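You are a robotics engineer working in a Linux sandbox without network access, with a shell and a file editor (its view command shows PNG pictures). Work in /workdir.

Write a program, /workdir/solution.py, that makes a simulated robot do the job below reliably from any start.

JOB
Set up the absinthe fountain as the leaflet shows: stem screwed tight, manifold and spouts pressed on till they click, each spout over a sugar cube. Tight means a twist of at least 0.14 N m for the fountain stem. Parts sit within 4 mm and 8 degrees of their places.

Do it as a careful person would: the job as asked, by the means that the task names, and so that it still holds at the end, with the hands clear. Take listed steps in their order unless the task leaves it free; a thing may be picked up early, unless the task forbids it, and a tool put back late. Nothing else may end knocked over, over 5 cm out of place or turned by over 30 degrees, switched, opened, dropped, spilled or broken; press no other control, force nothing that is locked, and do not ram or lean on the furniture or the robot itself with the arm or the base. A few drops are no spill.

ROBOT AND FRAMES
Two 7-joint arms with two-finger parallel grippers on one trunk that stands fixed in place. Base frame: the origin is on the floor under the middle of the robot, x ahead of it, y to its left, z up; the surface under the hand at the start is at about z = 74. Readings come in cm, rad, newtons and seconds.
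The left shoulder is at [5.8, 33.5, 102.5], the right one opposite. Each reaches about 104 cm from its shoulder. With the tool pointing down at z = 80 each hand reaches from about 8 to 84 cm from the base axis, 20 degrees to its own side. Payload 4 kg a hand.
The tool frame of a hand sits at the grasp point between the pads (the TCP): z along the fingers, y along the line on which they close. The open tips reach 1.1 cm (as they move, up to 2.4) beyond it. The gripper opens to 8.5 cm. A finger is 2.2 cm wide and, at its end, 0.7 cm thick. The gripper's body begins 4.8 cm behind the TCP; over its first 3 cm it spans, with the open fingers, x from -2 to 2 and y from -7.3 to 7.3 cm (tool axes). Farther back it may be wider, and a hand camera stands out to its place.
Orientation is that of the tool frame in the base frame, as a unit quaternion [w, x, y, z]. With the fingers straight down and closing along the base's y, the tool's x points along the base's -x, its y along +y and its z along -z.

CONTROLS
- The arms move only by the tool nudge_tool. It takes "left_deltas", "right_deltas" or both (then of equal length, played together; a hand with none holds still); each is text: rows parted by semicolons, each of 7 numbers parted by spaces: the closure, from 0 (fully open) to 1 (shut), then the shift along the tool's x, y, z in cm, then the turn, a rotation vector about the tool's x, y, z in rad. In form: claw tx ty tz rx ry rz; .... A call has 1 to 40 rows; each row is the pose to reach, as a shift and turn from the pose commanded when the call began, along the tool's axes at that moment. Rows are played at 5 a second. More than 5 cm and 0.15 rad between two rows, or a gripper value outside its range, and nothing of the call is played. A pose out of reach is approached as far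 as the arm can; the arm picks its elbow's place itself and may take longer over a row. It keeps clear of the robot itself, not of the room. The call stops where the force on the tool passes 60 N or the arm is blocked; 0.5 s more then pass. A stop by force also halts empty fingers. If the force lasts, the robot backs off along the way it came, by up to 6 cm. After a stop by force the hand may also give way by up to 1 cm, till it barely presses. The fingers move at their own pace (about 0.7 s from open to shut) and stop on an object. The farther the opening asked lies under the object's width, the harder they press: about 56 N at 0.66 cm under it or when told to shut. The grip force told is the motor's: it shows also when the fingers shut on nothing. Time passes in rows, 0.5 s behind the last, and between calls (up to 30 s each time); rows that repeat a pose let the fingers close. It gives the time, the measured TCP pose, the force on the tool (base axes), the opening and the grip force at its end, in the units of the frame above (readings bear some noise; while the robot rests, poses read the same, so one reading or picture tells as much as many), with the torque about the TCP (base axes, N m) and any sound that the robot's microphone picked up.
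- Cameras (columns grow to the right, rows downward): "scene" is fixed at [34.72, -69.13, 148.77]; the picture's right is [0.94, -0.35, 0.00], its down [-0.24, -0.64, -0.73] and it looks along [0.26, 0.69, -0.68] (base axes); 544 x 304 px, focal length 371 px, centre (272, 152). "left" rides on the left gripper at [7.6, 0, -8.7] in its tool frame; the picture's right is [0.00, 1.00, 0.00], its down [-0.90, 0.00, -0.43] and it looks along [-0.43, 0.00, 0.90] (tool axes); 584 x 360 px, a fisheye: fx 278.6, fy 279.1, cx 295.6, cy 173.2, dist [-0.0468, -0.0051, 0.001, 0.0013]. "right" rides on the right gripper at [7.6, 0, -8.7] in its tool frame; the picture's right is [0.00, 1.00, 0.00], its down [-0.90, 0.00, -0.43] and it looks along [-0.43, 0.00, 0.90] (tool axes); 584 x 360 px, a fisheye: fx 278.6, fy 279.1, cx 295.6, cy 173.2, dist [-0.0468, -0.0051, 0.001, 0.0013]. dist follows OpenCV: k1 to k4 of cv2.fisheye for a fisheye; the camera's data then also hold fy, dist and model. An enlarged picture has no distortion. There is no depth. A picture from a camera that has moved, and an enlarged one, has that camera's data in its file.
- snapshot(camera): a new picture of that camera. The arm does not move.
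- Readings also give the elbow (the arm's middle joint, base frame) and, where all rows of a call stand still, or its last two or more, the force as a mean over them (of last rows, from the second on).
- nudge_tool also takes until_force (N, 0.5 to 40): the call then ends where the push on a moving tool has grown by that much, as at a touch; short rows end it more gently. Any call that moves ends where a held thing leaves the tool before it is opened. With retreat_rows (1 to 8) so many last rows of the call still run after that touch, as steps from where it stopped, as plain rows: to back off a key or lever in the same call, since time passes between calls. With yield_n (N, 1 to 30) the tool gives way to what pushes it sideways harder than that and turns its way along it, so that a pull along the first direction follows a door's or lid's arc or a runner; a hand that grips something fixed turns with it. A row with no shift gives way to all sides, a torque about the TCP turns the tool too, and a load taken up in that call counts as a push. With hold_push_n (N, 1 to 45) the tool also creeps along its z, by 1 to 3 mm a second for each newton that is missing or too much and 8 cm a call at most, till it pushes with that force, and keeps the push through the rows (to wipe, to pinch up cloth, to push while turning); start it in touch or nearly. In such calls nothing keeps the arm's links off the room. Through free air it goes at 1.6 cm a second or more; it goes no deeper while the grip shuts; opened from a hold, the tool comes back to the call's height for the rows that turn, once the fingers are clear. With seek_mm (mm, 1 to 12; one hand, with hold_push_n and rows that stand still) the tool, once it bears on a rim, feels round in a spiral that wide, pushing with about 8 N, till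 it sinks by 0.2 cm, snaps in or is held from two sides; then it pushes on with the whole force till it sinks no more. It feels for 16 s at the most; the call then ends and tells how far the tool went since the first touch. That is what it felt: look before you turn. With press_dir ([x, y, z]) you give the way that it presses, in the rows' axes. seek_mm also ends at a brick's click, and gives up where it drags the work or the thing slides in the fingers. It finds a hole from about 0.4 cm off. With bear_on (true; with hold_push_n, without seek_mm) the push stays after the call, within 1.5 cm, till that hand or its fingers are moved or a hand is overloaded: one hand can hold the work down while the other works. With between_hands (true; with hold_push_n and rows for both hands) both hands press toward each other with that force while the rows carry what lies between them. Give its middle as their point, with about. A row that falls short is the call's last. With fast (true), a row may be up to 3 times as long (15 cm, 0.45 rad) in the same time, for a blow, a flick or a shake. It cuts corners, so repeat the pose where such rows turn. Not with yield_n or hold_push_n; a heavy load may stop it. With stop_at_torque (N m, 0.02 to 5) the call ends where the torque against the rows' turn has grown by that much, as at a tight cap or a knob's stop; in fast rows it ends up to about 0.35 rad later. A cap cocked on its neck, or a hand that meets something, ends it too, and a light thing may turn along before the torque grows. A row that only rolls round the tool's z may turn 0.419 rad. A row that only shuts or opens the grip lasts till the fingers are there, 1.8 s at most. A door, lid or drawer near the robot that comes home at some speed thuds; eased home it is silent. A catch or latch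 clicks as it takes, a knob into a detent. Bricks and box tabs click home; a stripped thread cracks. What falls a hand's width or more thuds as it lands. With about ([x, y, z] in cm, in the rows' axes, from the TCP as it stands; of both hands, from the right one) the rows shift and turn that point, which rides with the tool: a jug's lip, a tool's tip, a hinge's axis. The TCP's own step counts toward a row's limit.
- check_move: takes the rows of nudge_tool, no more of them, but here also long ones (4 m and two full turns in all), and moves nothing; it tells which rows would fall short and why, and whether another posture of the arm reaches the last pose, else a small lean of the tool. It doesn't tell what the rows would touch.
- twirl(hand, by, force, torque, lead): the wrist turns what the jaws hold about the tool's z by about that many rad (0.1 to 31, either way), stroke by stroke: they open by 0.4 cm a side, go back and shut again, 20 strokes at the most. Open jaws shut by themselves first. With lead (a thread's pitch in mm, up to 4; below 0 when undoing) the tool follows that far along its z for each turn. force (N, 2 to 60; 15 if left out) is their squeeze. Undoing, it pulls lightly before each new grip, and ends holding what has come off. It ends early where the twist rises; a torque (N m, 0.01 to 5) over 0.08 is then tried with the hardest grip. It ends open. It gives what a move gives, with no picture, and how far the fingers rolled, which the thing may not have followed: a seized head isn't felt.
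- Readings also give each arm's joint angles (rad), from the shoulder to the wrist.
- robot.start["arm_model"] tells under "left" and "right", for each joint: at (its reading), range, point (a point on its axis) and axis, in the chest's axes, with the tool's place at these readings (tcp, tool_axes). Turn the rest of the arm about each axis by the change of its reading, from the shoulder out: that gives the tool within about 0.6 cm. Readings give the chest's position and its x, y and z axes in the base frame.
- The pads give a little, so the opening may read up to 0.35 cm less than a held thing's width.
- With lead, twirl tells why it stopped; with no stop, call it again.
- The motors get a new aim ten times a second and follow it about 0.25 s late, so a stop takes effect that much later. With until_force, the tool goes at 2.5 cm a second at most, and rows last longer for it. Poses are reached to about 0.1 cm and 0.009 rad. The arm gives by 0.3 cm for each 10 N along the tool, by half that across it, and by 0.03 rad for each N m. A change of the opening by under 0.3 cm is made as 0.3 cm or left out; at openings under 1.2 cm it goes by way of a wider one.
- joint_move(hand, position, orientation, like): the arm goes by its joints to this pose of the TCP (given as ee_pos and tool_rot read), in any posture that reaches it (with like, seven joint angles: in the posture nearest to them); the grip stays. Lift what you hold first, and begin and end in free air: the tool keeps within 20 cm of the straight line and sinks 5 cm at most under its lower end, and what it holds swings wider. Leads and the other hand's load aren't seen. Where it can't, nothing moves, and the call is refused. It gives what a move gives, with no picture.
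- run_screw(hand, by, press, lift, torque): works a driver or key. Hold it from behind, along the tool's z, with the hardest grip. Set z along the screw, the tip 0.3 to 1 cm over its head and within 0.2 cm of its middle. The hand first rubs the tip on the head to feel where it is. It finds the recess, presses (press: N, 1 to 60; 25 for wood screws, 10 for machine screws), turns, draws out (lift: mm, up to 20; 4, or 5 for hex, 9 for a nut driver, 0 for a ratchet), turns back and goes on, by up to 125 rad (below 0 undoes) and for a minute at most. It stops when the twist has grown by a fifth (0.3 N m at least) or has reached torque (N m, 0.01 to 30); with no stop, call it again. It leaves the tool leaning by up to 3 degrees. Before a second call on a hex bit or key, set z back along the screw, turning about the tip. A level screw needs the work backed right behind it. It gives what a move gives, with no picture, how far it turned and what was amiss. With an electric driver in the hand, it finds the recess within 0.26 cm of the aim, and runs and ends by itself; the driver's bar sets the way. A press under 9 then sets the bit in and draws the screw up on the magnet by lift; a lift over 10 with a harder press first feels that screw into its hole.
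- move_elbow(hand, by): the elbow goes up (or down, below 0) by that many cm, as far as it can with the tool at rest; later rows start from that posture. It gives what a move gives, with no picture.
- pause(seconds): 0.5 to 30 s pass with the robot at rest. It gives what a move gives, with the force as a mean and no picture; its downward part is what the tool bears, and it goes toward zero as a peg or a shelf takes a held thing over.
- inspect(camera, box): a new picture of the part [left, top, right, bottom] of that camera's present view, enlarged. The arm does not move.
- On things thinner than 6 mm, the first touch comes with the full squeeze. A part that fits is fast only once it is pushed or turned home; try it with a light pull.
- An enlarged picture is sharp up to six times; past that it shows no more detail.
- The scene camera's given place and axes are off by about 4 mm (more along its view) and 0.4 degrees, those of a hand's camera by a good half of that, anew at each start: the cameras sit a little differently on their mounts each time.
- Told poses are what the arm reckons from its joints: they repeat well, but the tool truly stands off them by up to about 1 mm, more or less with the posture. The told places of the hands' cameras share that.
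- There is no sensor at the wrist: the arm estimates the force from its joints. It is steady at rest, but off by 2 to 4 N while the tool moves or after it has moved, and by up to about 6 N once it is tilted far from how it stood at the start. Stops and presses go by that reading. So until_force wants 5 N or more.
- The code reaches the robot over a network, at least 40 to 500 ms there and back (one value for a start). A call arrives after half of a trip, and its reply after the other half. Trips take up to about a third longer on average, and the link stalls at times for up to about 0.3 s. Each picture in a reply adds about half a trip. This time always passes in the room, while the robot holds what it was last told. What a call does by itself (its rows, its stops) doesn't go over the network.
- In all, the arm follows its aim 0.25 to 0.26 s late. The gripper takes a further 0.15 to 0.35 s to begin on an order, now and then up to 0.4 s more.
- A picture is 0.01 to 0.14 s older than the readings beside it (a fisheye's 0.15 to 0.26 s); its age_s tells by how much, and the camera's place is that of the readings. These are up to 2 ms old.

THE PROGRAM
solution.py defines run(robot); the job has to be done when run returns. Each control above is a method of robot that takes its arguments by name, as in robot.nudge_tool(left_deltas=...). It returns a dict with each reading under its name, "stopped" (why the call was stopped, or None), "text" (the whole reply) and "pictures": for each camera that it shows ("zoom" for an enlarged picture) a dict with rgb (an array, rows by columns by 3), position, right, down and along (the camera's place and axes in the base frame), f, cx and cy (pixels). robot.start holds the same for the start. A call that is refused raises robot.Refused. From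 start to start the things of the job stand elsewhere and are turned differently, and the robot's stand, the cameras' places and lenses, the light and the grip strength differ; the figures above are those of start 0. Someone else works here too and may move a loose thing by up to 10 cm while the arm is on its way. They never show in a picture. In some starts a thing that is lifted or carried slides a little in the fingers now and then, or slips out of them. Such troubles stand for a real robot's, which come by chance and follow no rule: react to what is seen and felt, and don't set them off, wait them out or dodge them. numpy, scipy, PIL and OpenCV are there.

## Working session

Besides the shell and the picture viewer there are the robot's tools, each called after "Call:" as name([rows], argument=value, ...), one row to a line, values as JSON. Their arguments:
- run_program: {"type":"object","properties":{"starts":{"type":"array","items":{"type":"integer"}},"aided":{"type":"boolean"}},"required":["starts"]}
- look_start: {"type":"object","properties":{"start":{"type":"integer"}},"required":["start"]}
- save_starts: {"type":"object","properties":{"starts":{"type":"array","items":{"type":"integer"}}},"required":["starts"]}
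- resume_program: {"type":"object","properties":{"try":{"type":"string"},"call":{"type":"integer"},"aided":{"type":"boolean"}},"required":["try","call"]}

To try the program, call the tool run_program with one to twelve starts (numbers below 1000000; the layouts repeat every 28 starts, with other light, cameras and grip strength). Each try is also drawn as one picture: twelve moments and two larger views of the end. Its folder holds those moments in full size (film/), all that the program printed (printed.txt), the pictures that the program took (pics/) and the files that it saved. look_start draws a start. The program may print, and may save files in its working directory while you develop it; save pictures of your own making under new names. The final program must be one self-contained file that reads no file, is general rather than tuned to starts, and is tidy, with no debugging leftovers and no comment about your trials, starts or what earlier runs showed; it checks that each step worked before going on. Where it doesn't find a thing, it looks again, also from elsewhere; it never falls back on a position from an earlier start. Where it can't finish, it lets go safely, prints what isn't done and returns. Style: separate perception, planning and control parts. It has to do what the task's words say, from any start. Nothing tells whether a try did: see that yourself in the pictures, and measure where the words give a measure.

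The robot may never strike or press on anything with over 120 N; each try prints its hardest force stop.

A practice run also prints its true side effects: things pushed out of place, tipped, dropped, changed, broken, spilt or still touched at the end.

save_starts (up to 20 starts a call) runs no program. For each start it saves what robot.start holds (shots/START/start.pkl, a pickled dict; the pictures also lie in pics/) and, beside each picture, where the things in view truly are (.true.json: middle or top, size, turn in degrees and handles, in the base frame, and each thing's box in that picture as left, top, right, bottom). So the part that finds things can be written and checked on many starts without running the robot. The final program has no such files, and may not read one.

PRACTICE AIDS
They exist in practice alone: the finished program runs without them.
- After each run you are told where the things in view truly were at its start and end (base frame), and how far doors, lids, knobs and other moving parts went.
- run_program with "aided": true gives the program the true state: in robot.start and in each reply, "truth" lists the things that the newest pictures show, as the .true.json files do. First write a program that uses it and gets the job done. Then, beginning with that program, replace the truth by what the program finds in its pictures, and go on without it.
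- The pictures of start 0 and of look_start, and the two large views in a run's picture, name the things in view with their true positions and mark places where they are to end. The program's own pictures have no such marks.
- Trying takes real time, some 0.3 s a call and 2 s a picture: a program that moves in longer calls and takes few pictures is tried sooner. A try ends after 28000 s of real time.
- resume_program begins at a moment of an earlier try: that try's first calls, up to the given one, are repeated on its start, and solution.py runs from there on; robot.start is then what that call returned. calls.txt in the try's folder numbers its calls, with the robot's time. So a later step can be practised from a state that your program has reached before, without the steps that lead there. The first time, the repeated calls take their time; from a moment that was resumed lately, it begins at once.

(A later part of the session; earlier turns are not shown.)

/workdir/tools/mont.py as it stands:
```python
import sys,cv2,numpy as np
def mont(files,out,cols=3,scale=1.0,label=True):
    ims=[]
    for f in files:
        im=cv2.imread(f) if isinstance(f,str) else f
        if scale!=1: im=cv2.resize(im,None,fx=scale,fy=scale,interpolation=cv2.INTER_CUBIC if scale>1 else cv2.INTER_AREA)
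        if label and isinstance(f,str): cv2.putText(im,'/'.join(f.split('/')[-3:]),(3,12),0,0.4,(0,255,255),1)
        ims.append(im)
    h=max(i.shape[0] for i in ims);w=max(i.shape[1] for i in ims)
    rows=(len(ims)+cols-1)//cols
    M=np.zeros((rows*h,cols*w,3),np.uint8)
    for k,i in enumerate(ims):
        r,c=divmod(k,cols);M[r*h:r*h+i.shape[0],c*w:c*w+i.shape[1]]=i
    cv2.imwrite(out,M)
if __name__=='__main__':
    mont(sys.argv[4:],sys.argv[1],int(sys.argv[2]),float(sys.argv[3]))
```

```bash
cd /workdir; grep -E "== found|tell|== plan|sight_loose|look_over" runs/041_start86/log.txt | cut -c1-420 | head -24
```

```text
== found 1 of 1 [('leaflet', '90.4 14.8 87.2', 0)]
== found 1 of 1 [('base', '47.1 18.4 75.3', 0)]
== found 1 of 1 [('block', '71.8 -7.3 75.0', 0)]
== found 13 of 13 [('seal', '50.0 -17.7 75.5', 0), ('spout', '39.4 -7.1 74.8', 90), ('spout', '79.0 0.8 74.8', 90), ('globe', '69.2 -30.8 79.4', 0), ('glass', '61.1 63.0 78.3', 0), ('glass', '43.1 36.6 78.3', 0), ('stem', '70.3 9.8 75.6', 92), ('manifold', '57.2 -2.2 76.5', 0), ('grille', '55.5 38.7 74.8', 0), ('grille', '76.0 23.5 74.8', 0), ('lid', '46.2 -30.6 76.0', 0), ('cube', '73.0 -9.2 76.8', 0), ('cube', '73.
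#34    take_stock/tell_lid_from_grilles lid s=0.57 (was 0.40) moved -0.16 0.02 0.00 0.0deg c=46.06 -30.62 76.05 tilt=0.0 yaw=0.0 | TRUE d=-0.04 0.18 0.05 tilt=0 yaw=-6.0 z=[74.0, 78.1]
#34    take_stock/tell_lid_from_grilles grille s=0.51 (was 0.39) moved -0.10 0.02 0.00 0.0deg c=46.11 -30.62 74.85 tilt=0.0 yaw=0.0 | TRUE d=-29.79 -53.82 0.05 tilt=0 yaw=-31.0 z=[74.0, 75.7]
#37    take_stock/tell_lid_from_grilles lid s=0.66 (was 0.43) moved -0.00 -0.20 0.00 0.0deg c=55.49 38.45 76.05 tilt=0.0 yaw=0.0 | TRUE d=9.39 69.25 0.05 tilt=0 yaw=-6.0 z=[74.0, 78.1]
#37    take_stock/tell_lid_from_grilles grille s=0.52 (was 0.39) moved 0.20 -0.22 0.00 0.0deg c=55.69 38.43 74.85 tilt=0.0 yaw=0.0 | TRUE d=0.19 -0.07 0.05 tilt=0 yaw=51.0 z=[74.0, 75.7]
== plan stem 70.3 9.8 75.6 L0.1 w2.6 tilt 2 meet R0.0 w2.76 tilt 0 final 47.1 18.4 75.8
#74    sight_loose/sight stem s=0.51 (was 0.17) moved 0.25 -0.61 0.00 1.5deg c=70.51 9.17 75.58 tilt=92.4 yaw=-71.6 | TRUE d=0.11 -0.23 -0.02 tilt=92 yaw=107.0 z=[73.5, 77.7]
#114    look_over/sightings stem s=0.75 (was 0.63 0.75/0.76/0.75) moved -0.06 -0.08 0.00 0.0deg c=46.77 18.41 82.00 tilt=0.0 yaw=5.1 | TRUE d=-0.13 0.11 0.00 tilt=0 yaw=111.0 z=[75.8, 88.2]
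== plan glass 43.1 36.6 78.3 L0.0 w5.6 tilt 0 > L0.0 w5.6 tilt 0 final 56.5 19.4 75.2
#119    sight_loose/sight glass s=0.48 (was 0.26) moved 0.35 -0.10 0.00 0.0deg c=43.46 36.52 78.40 tilt=0.0 yaw=180.0 | TRUE d=0.46 0.02 0.00 tilt=0 yaw=-150.0 z=[74.0, 82.8]
#134    look_over/sightings glass s=0.65 (was 0.41 0.50/0.65/0.65) moved -0.17 -0.02 -0.47 0.3deg c=56.74 19.20 79.13 tilt=0.3 yaw=5.1 | TRUE d=0.14 -0.10 -0.47 tilt=0 yaw=-160.0 z=[75.2, 84.0]
#136    look_over/sightings glass s=0.68 (was 0.40 0.56/0.68/0.68) moved -0.06 -0.03 -0.36 0.2deg c=56.85 19.19 79.24 tilt=0.2 yaw=5.1 | TRUE d=0.25 -0.11 -0.36 tilt=0 yaw=-160.0 z=[75.2, 84.0]
#140    look_over/sightings glass s=0.70 (was 0.27 0.70/0.71/0.71) moved -0.42 0.07 0.00 0.0deg c=56.49 19.29 79.60 tilt=0.0 yaw=5.1 | TRUE d=-0.11 -0.01 0.00 tilt=0 yaw=-160.0 z=[75.2, 84.0]
== plan glass 61.1 63.0 78.3 L0.0 w5.6 tilt 0 > L0.0 w5.6 tilt 0 final 37.6 17.5 75.2
#145    sight_loose/sight glass s=0.52 (was 0.28) moved 0.17 0.29 0.00 0.0deg c=61.30 63.32 78.40 tilt=0.0 yaw=-150.0 | TRUE d=0.40 0.12 0.00 tilt=0 yaw=105.0 z=[74.0, 82.8]
#162    look_over/sightings glass s=0.69 (was 0.37 0.52/0.69/0.68) moved 0.02 -0.04 -0.38 0.2deg c=37.31 17.38 79.22 tilt=0.2 yaw=5.1 | TRUE d=0.21 -0.12 -0.38 tilt=0 yaw=50.0 z=[75.2, 84.0]
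#164    look_over/sightings glass s=0.71 (was 0.45 0.59/0.71/0.71) moved 0.05 -0.05 -0.36 0.1deg c=37.33 17.37 79.24 tilt=0.1 yaw=5.1 | TRUE d=0.23 -0.13 -0.36 tilt=0 yaw=50.0 z=[75.2, 84.0]
#168    look_over/sightings glass s=0.68 (was 0.30 0.68/0.68/0.68) moved -0.30 0.05 0.00 0.0deg c=36.98 17.47 79.60 tilt=0.0 yaw=5.1 | TRUE d=-0.12 -0.03 0.00 tilt=0 yaw=50.0 z=[75.2, 84.0]
== plan grille 76.0 23.5 74.8 L0.9 w5.72 tilt 0 > L0.6 w5.72 tilt 0 final 56.6 19.1 83.3
#173    sight_loose/sight grille s=0.54 (was 0.36) moved 0.26 -0.48 0.00 0.0deg c=76.26 23.03 74.85 tilt=0.0 yaw=165.0 | TRUE d=0.36 -0.17 0.05 tilt=0 yaw=-31.0 z=[74.0, 75.7]
#188    look_over/sightings grille s=0.66 (was 0.42 0.53/0.66/0.66) moved -0.07 -0.04 -0.34 0.4deg c=56.80 19.31 83.81 tilt=0.4 yaw=5.1 | TRUE d=0.20 -0.09 -0.29 tilt=0 yaw=-25.0 z=[83.3, 85.0]
```

```bash
cd /workdir; grep -h "tell_lid" runs/041_*/log.txt | awk '{print $1,$3,$4}' | paste - - | tr '\n' '|'; python3 tools/mont.py tmp/m.png 4 0.7 runs/041_start86/pics/034_zoom.png runs/041_start86/pics/037_zoom.png runs/041_start86/v0034.jpg runs/041_start86/v0037.jpg runs/041_start86/v0173.jpg runs/041_start86/v0188.jpg runs/041_start86/v0134.jpg runs/041_start86/v0119.jpg
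```

```text
#34 lid s=0.85	#34 grille s=0.44|#34 lid s=0.57	#34 grille s=0.51|#37 lid s=0.66	#37 grille s=0.52|#32 lid s=0.90	#32 grille s=0.46|#33 lid s=0.58	#33 grille s=0.43|#36 lid s=0.86	#36 grille s=0.45|#34 lid s=0.86	#34 grille s=0.46|#34 lid s=0.92	#34 grille s=0.47|#33 lid s=0.54	#33 grille s=0.46|[ WARN:0@0.007] global loadsave.cpp:275 findDecoder imread_('runs/041_start86/pics/034_zoom.png'): can't open/read file: check file path/integrity
Traceback (most recent call last):
  File "/workdir/tools/mont.py", line 16, in <module>
    mont(sys.argv[4:],sys.argv[1],int(sys.argv[2]),float(sys.argv[3]))
    ~~~~^^^^^^^^^^^^^^^^^^^^^^^^^^^^^^^^^^^^^^^^^^^^^^^^^^^^^^^^^^^^^^
  File "/workdir/tools/mont.py", line 6, in mont
    if scale!=1: im=cv2.resize(im,None,fx=scale,fy=scale,interpolation=cv2.INTER_CUBIC if scale>1 else cv2.INTER_AREA)
                    ~~~~~~~~~~^^^^^^^^^^^^^^^^^^^^^^^^^^^^^^^^^^^^^^^^^^^^^^^^^^^^^^^^^^^^^^^^^^^^^^^^^^^^^^^^^^^^^^^^
cv2.error: OpenCV(4.12.0) /io/opencv/modules/imgproc/src/resize.cpp:4208: error: (-215:Assertion failed) !ssize.empty() in function 'resize'
```

View /workdir/tmp/m.png

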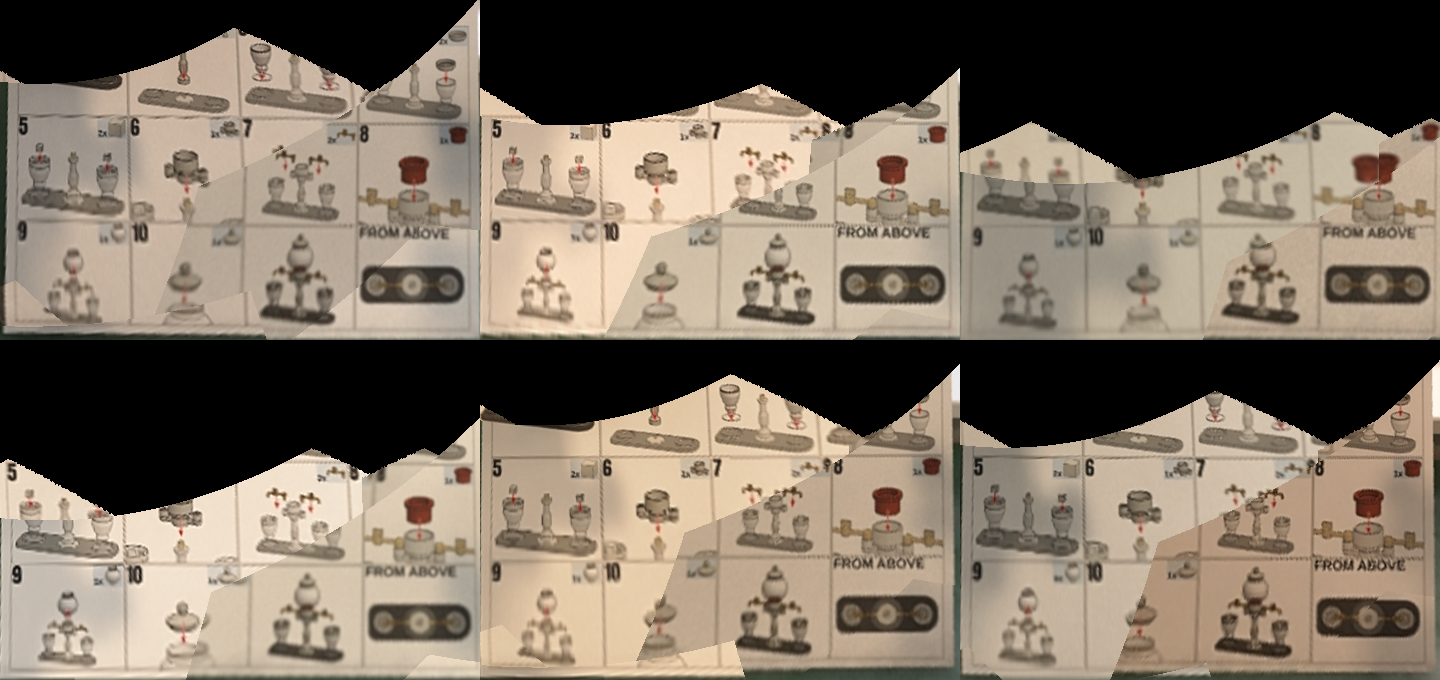

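```bash
cd /workdir; ls; wc -l src/*.py; ls -d */ | head -50
```

```text
dev
pics
runs
shots
solution.py
src
start0
tmp
tools
  104 src/00_head.py
  277 src/10_shapes.py
  362 src/20_see.py
  202 src/30_plan.py
  260 src/35_grasps.py
  190 src/40_control.py
  232 src/45_place.py
  401 src/50_job.py
 2028 total
dev/
pics/
runs/
shots/
src/
start0/
tmp/
tools/
```

```bash
cd /workdir; cat src/00_head.py src/10_shapes.py
```

```text
"""Sets up the absinthe fountain in the order of its leaflet.

The file has these parts: geometry and the shapes of the things; perception (edge
models fitted to the hand cameras' pictures); planning (kinematics, routes, grasps);
control (the hands); the looking that keeps track of the things; and the job itself.
Lengths are in cm, angles in rad, forces in N; a pose is a 4 x 4 matrix in the
robot's base frame.
"""
import contextlib
import copy
import itertools
from collections import Counter
from dataclasses import dataclass
from functools import cached_property

import cv2
import numpy as np
from scipy import ndimage, optimize
from scipy.spatial import cKDTree
from scipy.spatial.transform import Rotation

TABLE = 74.0
TABLE_LOW, TABLE_HIGH = np.array([22.0, -56.0]), np.array([104.0, 74.0])


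class Trouble(Exception):
    """A step did not go as it should; the message says how."""


class Refusal(Trouble):
    """The robot would not begin a move."""


class NoWay(Trouble):
    """No route keeps clear of what is round the arm."""


class Lost(Trouble):
    """A thing is not where it was thought to be; it is marked to be looked for."""

    def __init__(self, thing, message):
        super().__init__(message)
        thing.missed = True


# ----------------------------------------------------------------- geometry

def shift(x=0.0, y=0.0, z=0.0):
    pose = np.eye(4)
    pose[:3, 3] = x, y, z
    return pose


def turn(x=0.0, y=0.0, z=0.0):
    """The pose of a rotation vector."""
    pose = np.eye(4)
    pose[:3, :3] = cv2.Rodrigues(np.array([x, y, z], float))[0]
    return pose


def inverse(pose):
    return np.linalg.inv(pose)


def apply(pose, points):
    return np.asarray(points, float) @ pose[:3, :3].T + pose[:3, 3]


def lifted(pose, height):
    return shift(z=height) @ pose


def rotation_vector(pose):
    return Rotation.from_matrix(pose[:3, :3]).as_rotvec()


def yaw_of(pose):
    return np.arctan2(pose[1, 0], pose[0, 0])


def tilt_of(pose):
    return np.arccos(np.clip(pose[2, 2], -1, 1))


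def distance(a, b):
    return np.linalg.norm(a[:3, 3] - b[:3, 3])


def height_over(a, b):
    return a[2, 3] - b[2, 3]


def unit(vectors):
    return vectors / (np.linalg.norm(vectors, axis=-1, keepdims=True) + 1e-12)


def around(count):
    return np.arange(count) * 2 * np.pi / count


UP = np.array([0.0, 0.0, 1.0])
DOWN = turn(y=np.pi)


# ------------------------------------------------------------------- shapes

def spread_along(corners, spacing):
    """Points along a polyline, with its direction at each."""
    points, directions = [], []
    for a, b in zip(corners[:-1], corners[1:]):
        count = max(1, round(np.linalg.norm(b - a) / spacing))
        points.append(a + np.outer((np.arange(count) + 0.5) / count, b - a))
        directions.append(np.tile(unit(b - a), (count, 1)))
    return np.vstack(points), np.vstack(directions)


def circle(radius, z, spacing):
    """Points on a level circle, with their outward directions."""
    angles = around(max(8, round(2 * np.pi * radius / spacing)))
    outward = np.c_[np.cos(angles), np.sin(angles), 0 * angles]
    return radius * outward + [0, 0, z], outward


def within(polygon, x, y):
    inside = np.zeros(x.shape, bool)
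    for (x0, y0), (x1, y1) in zip(polygon, np.roll(polygon, -1, axis=0)):
        if y0 != y1:
            inside ^= ((y0 > y) != (y1 > y)) & (x < x0 + (y - y0) * (x1 - x0) / (y1 - y0))
    return inside


class Lathe:
    """A solid of revolution; its profile (r, z) runs up the outside and down the inside."""

    def __init__(self, profile, colour, frame=np.eye(4)):
        self.profile, self.colour, self.frame = np.array(profile, float), colour, frame

    def contains(self, points):
        return within(self.profile, np.hypot(points[..., 0], points[..., 1]), points[..., 2])

    def skin(self, spacing):
        """Points of the surface and their normals."""
        rings = []
        for (r, z), (dr, dz) in zip(*spread_along(self.profile, spacing)):
            points, outward = circle(r, z, spacing)
            rings.append((points, dz * outward - [0, 0, dr]))
        return [np.vstack(column) for column in zip(*rings)]

    def edges(self, eye, spacing):
        """Creases and outline as seen from `eye`: points, tangents and normals."""
        found = []
        sides = unit(np.diff(self.profile, axis=0))
        for (r, z), before, after in zip(self.profile[1:], sides, sides[1:]):
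            if before @ after < 0.8:
                points, outward = circle(r, z, spacing)
                dr, dz = unit(before + after)
                found.append((points, np.cross(UP, outward), dz * outward - [0, 0, dr]))
        places, sides = spread_along(self.profile, spacing)
        (r, z), (dr, dz) = places.T, sides.T
        cosine = (r + dr * (eye[2] - z) / np.maximum(dz, 1e-6)) / (np.hypot(*eye[:2]) + 1e-6)
        grazed = (np.abs(cosine) < 1) & (dz > 0.2)
        for sign in (-1, 1):
            angle = np.arctan2(eye[1], eye[0]) + sign * np.arccos(np.clip(cosine, -1, 1))
            outward = np.c_[np.cos(angle), np.sin(angle), 0 * angle]
            points = r[:, None] * outward + np.outer(z, UP)
            normals = dz[:, None] * outward - np.outer(dr, UP)
            found.append((points[grazed], unit(np.cross(normals, eye - points))[grazed], normals[grazed]))
        return [np.vstack(column) for column in zip(*found)]


class Prism:
    """An upright prism; its outline (x, y) runs anticlockwise."""

    def __init__(self, outline, bottom, top, colour, frame=np.eye(4)):
        self.outline, self.bottom, self.top = np.array(outline, float), bottom, top
        self.colour, self.frame = colour, frame
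        self.loop = np.c_[np.vstack([self.outline, self.outline[:1]]), np.zeros(len(outline) + 1)]

    def contains(self, points):
        x, y, z = np.moveaxis(points, -1, 0)
        return within(self.outline, x, y) & (z > self.bottom) & (z < self.top)

    def skin(self, spacing):
        low, high = self.outline.min(axis=0), self.outline.max(axis=0)
        x, y = np.meshgrid(*[spread_along(np.array([[a], [b]]), spacing)[0] for a, b in zip(low, high)])
        face = np.c_[x.ravel(), y.ravel(), 0 * x.ravel()][within(self.outline, x, y).ravel()]
        found = [(face + z * UP, 0 * face + side * UP) for z, side in ((self.bottom, -1), (self.top, 1))]
        wall, along = spread_along(self.loop, spacing)
        for z in spread_along(np.array([[self.bottom], [self.top]]), spacing)[0]:
            found.append((wall + z * UP, np.cross(along, UP)))
        return [np.vstack(column) for column in zip(*found)]

    def edges(self, eye, spacing):
        """The creases, which are the same from any `eye`: points, tangents and normals."""
        wall, along = spread_along(self.loop, spacing)
        found = [(wall + z * UP, along, unit(np.cross(along, UP) + side * UP))
                 for z, side in ((self.bottom, -1), (self.top, 1))]
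        sides = unit(np.diff(self.loop, axis=0))
        for corner, before, after in zip(self.loop, np.roll(sides, 1, axis=0), sides):
            if before @ after < 0.5:
                points, up = spread_along(corner + np.outer([self.bottom, self.top], UP), spacing)
                found.append((points, up, np.cross(unit(before + after), up)))
        return [np.vstack(column) for column in zip(*found)]


def rod(radius, bottom, top, colour, frame=np.eye(4), bevel=0.04):
    return Lathe([(0, bottom + bevel), (radius - bevel, bottom + bevel), (radius, bottom + 3 * bevel),
                  (radius, top - 3 * bevel), (radius - bevel, top - bevel), (0, top - bevel)], colour, frame)


def pipe(start, end, radius, colour):
    way = np.subtract(end, start)
    slant = np.arctan2(way[0], way[2])
    return Lathe([(radius, 0), (radius, np.linalg.norm(way))], colour, shift(*start) @ turn(y=slant))


def rectangle(length, width, corner=0.0):
    if not corner:
        return np.array([(1, -1), (1, 1), (-1, 1), (-1, -1)]) * [length / 2, width / 2]
    return [(x + corner * np.cos(angle), y + corner * np.sin(angle))
            for k, (x, y) in enumerate(rectangle(length - 2 * corner, width - 2 * corner))
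            for angle in (k - 1 + np.linspace(0, 1, 6)) * np.pi / 2]


class Kind:
    """The shape that things of one kind share.

    `rests` are the poses in which such a thing stays put at the origin of a level
    surface, the usual one first; `period` is the turn about its own z after
    which it looks the same (0 for a round thing); `marks` are circles (r, z)
    that show on it besides its edges.
    """

    def __init__(self, name, solids, rests=(np.eye(4),), period=0.0, marks=()):
        self.name, self.solids, self.rests, self.period, self.marks = name, solids, rests, period, marks
        self.surface = np.vstack([apply(solid.frame, solid.skin(0.6)[0]) for solid in solids])
        low, high = self.surface.min(axis=0), self.surface.max(axis=0)
        self.middle = (low + high) / 2
        self.radius = np.linalg.norm(self.surface - self.middle, axis=1).max()
        self.spacing = 0.08 + 0.03 * self.radius
        self.least_score = 0.42 if solids[0].colour == 'grey' else 0.33

    def seen(self, points, normals, eye):
        """Which of these points of its own the shape does not hide from `eye`."""
        reach = np.r_[0, np.geomspace(0.08, min(2 * self.radius, 12), 36)]
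        rays = (points + 0.05 * normals)[:, None] + unit(eye - points)[:, None] * reach[:, None]
        hidden = np.zeros(len(points), bool)
        for solid in self.solids:
            if solid.colour != 'clear':
                hidden |= solid.contains(apply(inverse(solid.frame), rays)).any(axis=1)
        return ~hidden

    def edges(self, pose, eye):
        """The edges that show from `eye`: points, tangents and weights, in the base frame."""
        eye = apply(inverse(pose), eye)
        found = []
        for solid in self.solids:
            points, tangents, normals = solid.edges(apply(inverse(solid.frame), eye), self.spacing)
            axes = solid.frame[:3, :3].T
            weights = np.full(len(points), 0.25 if solid.colour == 'clear' else 1.0)
            if solid.colour == 'grey':
                # Metal that does not face upward mirrors the table and hardly shows against it.
                weights = np.interp(normals @ axes @ pose[2, :3], [-0.3, 0.4], [0.25, 1.0])
            found.append(np.c_[apply(solid.frame, points), tangents @ axes, normals @ axes, weights])
        for radius, z in self.marks:
            points, outward = circle(radius, z, self.spacing)
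            found.append(np.c_[points, np.cross(UP, outward), 0 * points + UP, np.ones(len(points))])
        found = np.vstack(found)
        found = found[self.seen(found[:, :3], found[:, 6:9], eye)]
        return apply(pose, found[:, :3]), found[:, 3:6] @ pose[:3, :3].T, found[:, 9]

    def patches(self, pose, eye):
        """Points of the faces that show from `eye`, by their colour."""
        eye, found = apply(inverse(pose), eye), {}
        for solid in self.solids:
            if solid.colour != 'clear':
                points, normals = solid.skin(2.5 * self.spacing)
                points, normals = apply(solid.frame, points), normals @ solid.frame[:3, :3].T
                facing = np.sum(normals * unit(eye - points), axis=1) > 0.55
                if solid.colour == 'grey':
                    facing &= normals @ pose[2, :3] > 0.7
                points = points[facing][self.seen(points[facing], normals[facing], eye)]
                found.setdefault(solid.colour, []).append(apply(pose, points))
        return {colour: np.vstack(points) for colour, points in found.items()}


def lying(height, middle, slope=0.0):
    """The rest of a round thing on its side: the point `middle` of its axis is at `height`."""
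    return shift(z=height) @ turn(y=np.pi / 2 + slope) @ shift(z=-middle)


BASE_TOP, RING_OFFSET, SOCKET_OFFSET, SOCKET_TOP, VALVE_OFFSET, BLOCK_TOP = 1.2, 9.7, 3.4, 2.62, 3.62, 2.0

BASE = Kind('base', [
    Prism(rectangle(27.7, 9.4, 3.5), 0, 1.2, 'grey'),
    Lathe([(2.88, 1.2), (2.88, 1.5), (1.9, 1.8), (0, 1.8)], 'grey'),
    rod(0.44, 1.8, 2.65, 'gold'),
    *[Lathe([(3.06, 1.2), (3.06, 1.88), (2.7, 1.88), (2.7, 1.2)], 'grey', shift(x=side * RING_OFFSET))
      for side in (-1, 1)]], period=np.pi)
STEM = Kind('stem', [
    Lathe([(0, 0), (1.8, 0), (1.8, 1.4), (1.1, 2.2), (0.9, 3.0), (1.3, 4.2), (1.3, 6.5), (0.85, 7.5),
           (0.8, 9.8), (1.38, 10.7), (1.38, 11.2), (0, 11.2)], 'grey'),
    rod(0.6, 11.2, 12.4, 'gold')], rests=[lying(1.58, 6.2, 0.042), np.eye(4)])
GLASS = Kind('glass', [
    Lathe([(0, 0), (2.6, 0), (2.6, 0.25), (0.8, 0.4), (0.7, 1.4), (1.4, 2.2), (1.65, 3.2), (1.2, 4.0),
           (2.0, 5.0), (2.4, 5.84), (2.62, 6.9), (2.76, 8.4), (2.8, 8.8)], 'clear')],
    rests=[np.eye(4), lying(2.7, 4.4, -0.023)],
    marks=[(2.81, 8.8), (2.6, 8.8), (2.76, 8.38), (2.2, 5.84), (2.56, 6.9), (1.28, 4.12)])
GRILLE = Kind('grille', [
    Lathe([(0, 0), (2.45, 0), (2.45, 0.7), (2.86, 0.7), (2.86, 1.7), (2.74, 1.7), (2.7, 1.04), (2.26, 0.86),
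           (0, 0.76)], 'grey')], rests=[np.eye(4), shift(z=1.7) @ DOWN], marks=[(2.26, 0.88)])
CUBE = Kind('cube', [Prism(rectangle(1.58, 1.58), 0.05, 1.55, 'white')], period=np.pi / 2)
MANIFOLD = Kind('manifold', [
    Lathe([(0, 0), (1.35, 0), (1.35, 2.1), (2.39, 2.1), (2.39, 5.0), (2.05, 5.0), (2.0, 2.7), (0, 2.7)], 'grey'),
    *[Lathe([(0, 0.4), (0.83, 0.4), (0.83, SOCKET_TOP), (0.48, SOCKET_TOP), (0.48, 1.0), (0, 1.0)], 'grey',
            shift(x=side * SOCKET_OFFSET)) for side in (-1, 1)]],
    rests=[np.eye(4), *[lying(2.35, 2.5, slope) @ turn(z=np.pi / 2 + roll)
                        for slope in (-0.35, 0) for roll in (-0.21, 0.21)], shift(z=5.0) @ DOWN], period=np.pi)
SPOUT = Kind('spout', [
    rod(0.4, -1.45, 0, 'gold'),
    Lathe([(0, 0.04), (0.68, 0.04), (0.68, 1.14), (0.6, 1.26), (0, 1.26)], 'gold'),
    Lathe([(0, 0), (0.75, 0), (0.75, 1.35), (0, 1.43)], 'gold', shift(x=VALVE_OFFSET)),
    Prism(rectangle(1.51, 0.24), 1.45, 2.42, 'gold', shift(x=VALVE_OFFSET)),
    Lathe([(0.33 * np.sin(angle), -0.33 * np.cos(angle)) for angle in np.linspace(0, np.pi, 7)], 'gold',
          shift(6.4, 0, -0.13) @ turn(x=np.pi / 2)),
    *[pipe(a, b, 0.33, 'gold') for a, b in itertools.pairwise(
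        [(0.7, 0, 0.65), (5.62, 0, 0.65), (6.01, 0, 0.55), (6.3, 0, 0.26), (6.4, 0, -0.13), (6.4, 0, -1.1)])]],
    rests=[shift(z=0.75) @ turn(x=side * np.pi / 2) @ shift(-3.125, 0, -0.475) for side in (1, -1)],
    period=2 * np.pi)
SEAL = Kind('seal', [
    Lathe([(1.6, 0), (2.0, 0), (2.0, 2.5), (2.4, 2.5), (2.4, 3.0), (1.65, 3.0), (1.56, 2.72), (1.6, 0)], 'red')],
    rests=[np.eye(4), lying(2.2, 1.5, -0.197), shift(z=3.0) @ DOWN])
GLOBE = Kind('globe', [
    Lathe([(0, 0), (1.4, 0), (1.4, 2.1), (3.0, 2.6), (4.2, 3.8), (4.7, 5.5), (4.4, 7.4), (3.5, 8.9),
           (2.8, 9.45), (2.8, 11.0)], 'clear')],
    rests=[np.eye(4), lying(4.6, 5.5, -0.68)], marks=[(2.82, 11.0), (2.56, 11.0), (2.5, 9.64)])
LID = Kind('lid', [
    Lathe([(0, 0), (2.4, 0), (2.4, 0.8), (2.9, 0.8), (2.9, 1.1), (1.8, 1.7), (0.45, 2.1), (0.45, 2.8),
           (0.9, 2.8), (0.9, 3.7), (0.5, 4.0), (0, 4.1)], 'grey')], rests=[np.eye(4), lying(1.71, 2.05, 0.656)])
BLOCK = Kind('block', [
    Prism(rectangle(15, 4.4), 0, BLOCK_TOP, 'wood', shift(y=1.2)),
    *[Prism(rectangle(1.6, 2.4), 0, 1.6, 'wood', shift(side * 5.8, -2.2)) for side in (-1, 1)]],
    period=2 * np.pi)
LEAFLET = Kind('leaflet', [
    Prism(rectangle(42, 29.7), -0.3, 0, 'white', shift(y=-9.65) @ turn(x=1.1) @ shift(y=14.85))], period=2 * np.pi)


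@dataclass(eq=False)
class Thing:
    """One thing in the room.

    It is `fitted` as part of the fountain, `missed` if not seen where it should be,
    and `upset` if it may have fallen.
    """
    kind: Kind
    pose: np.ndarray
    fitted: bool = False
    missed: bool = False
    upset: bool = False

    @property
    def middle(self):
        return apply(self.pose, self.kind.middle)

    @property
    def top(self):
        return np.array([*self.middle[:2], self.surface()[:, 2].max() - 0.8])

    def surface(self):
        return apply(self.pose, self.kind.surface)

    def covers(self, point):
        """Whether a point lies within the thing's outline as seen from above."""
        return np.linalg.norm(self.surface()[:, :2] - point[:2], axis=1).min() < 0.6

    def meets(self, other):
        return self.covers(other.middle) or other.covers(self.middle)

    def resembles(self, other):
        return self.kind is other.kind and np.linalg.norm(self.middle - other.middle) < 1.5
```

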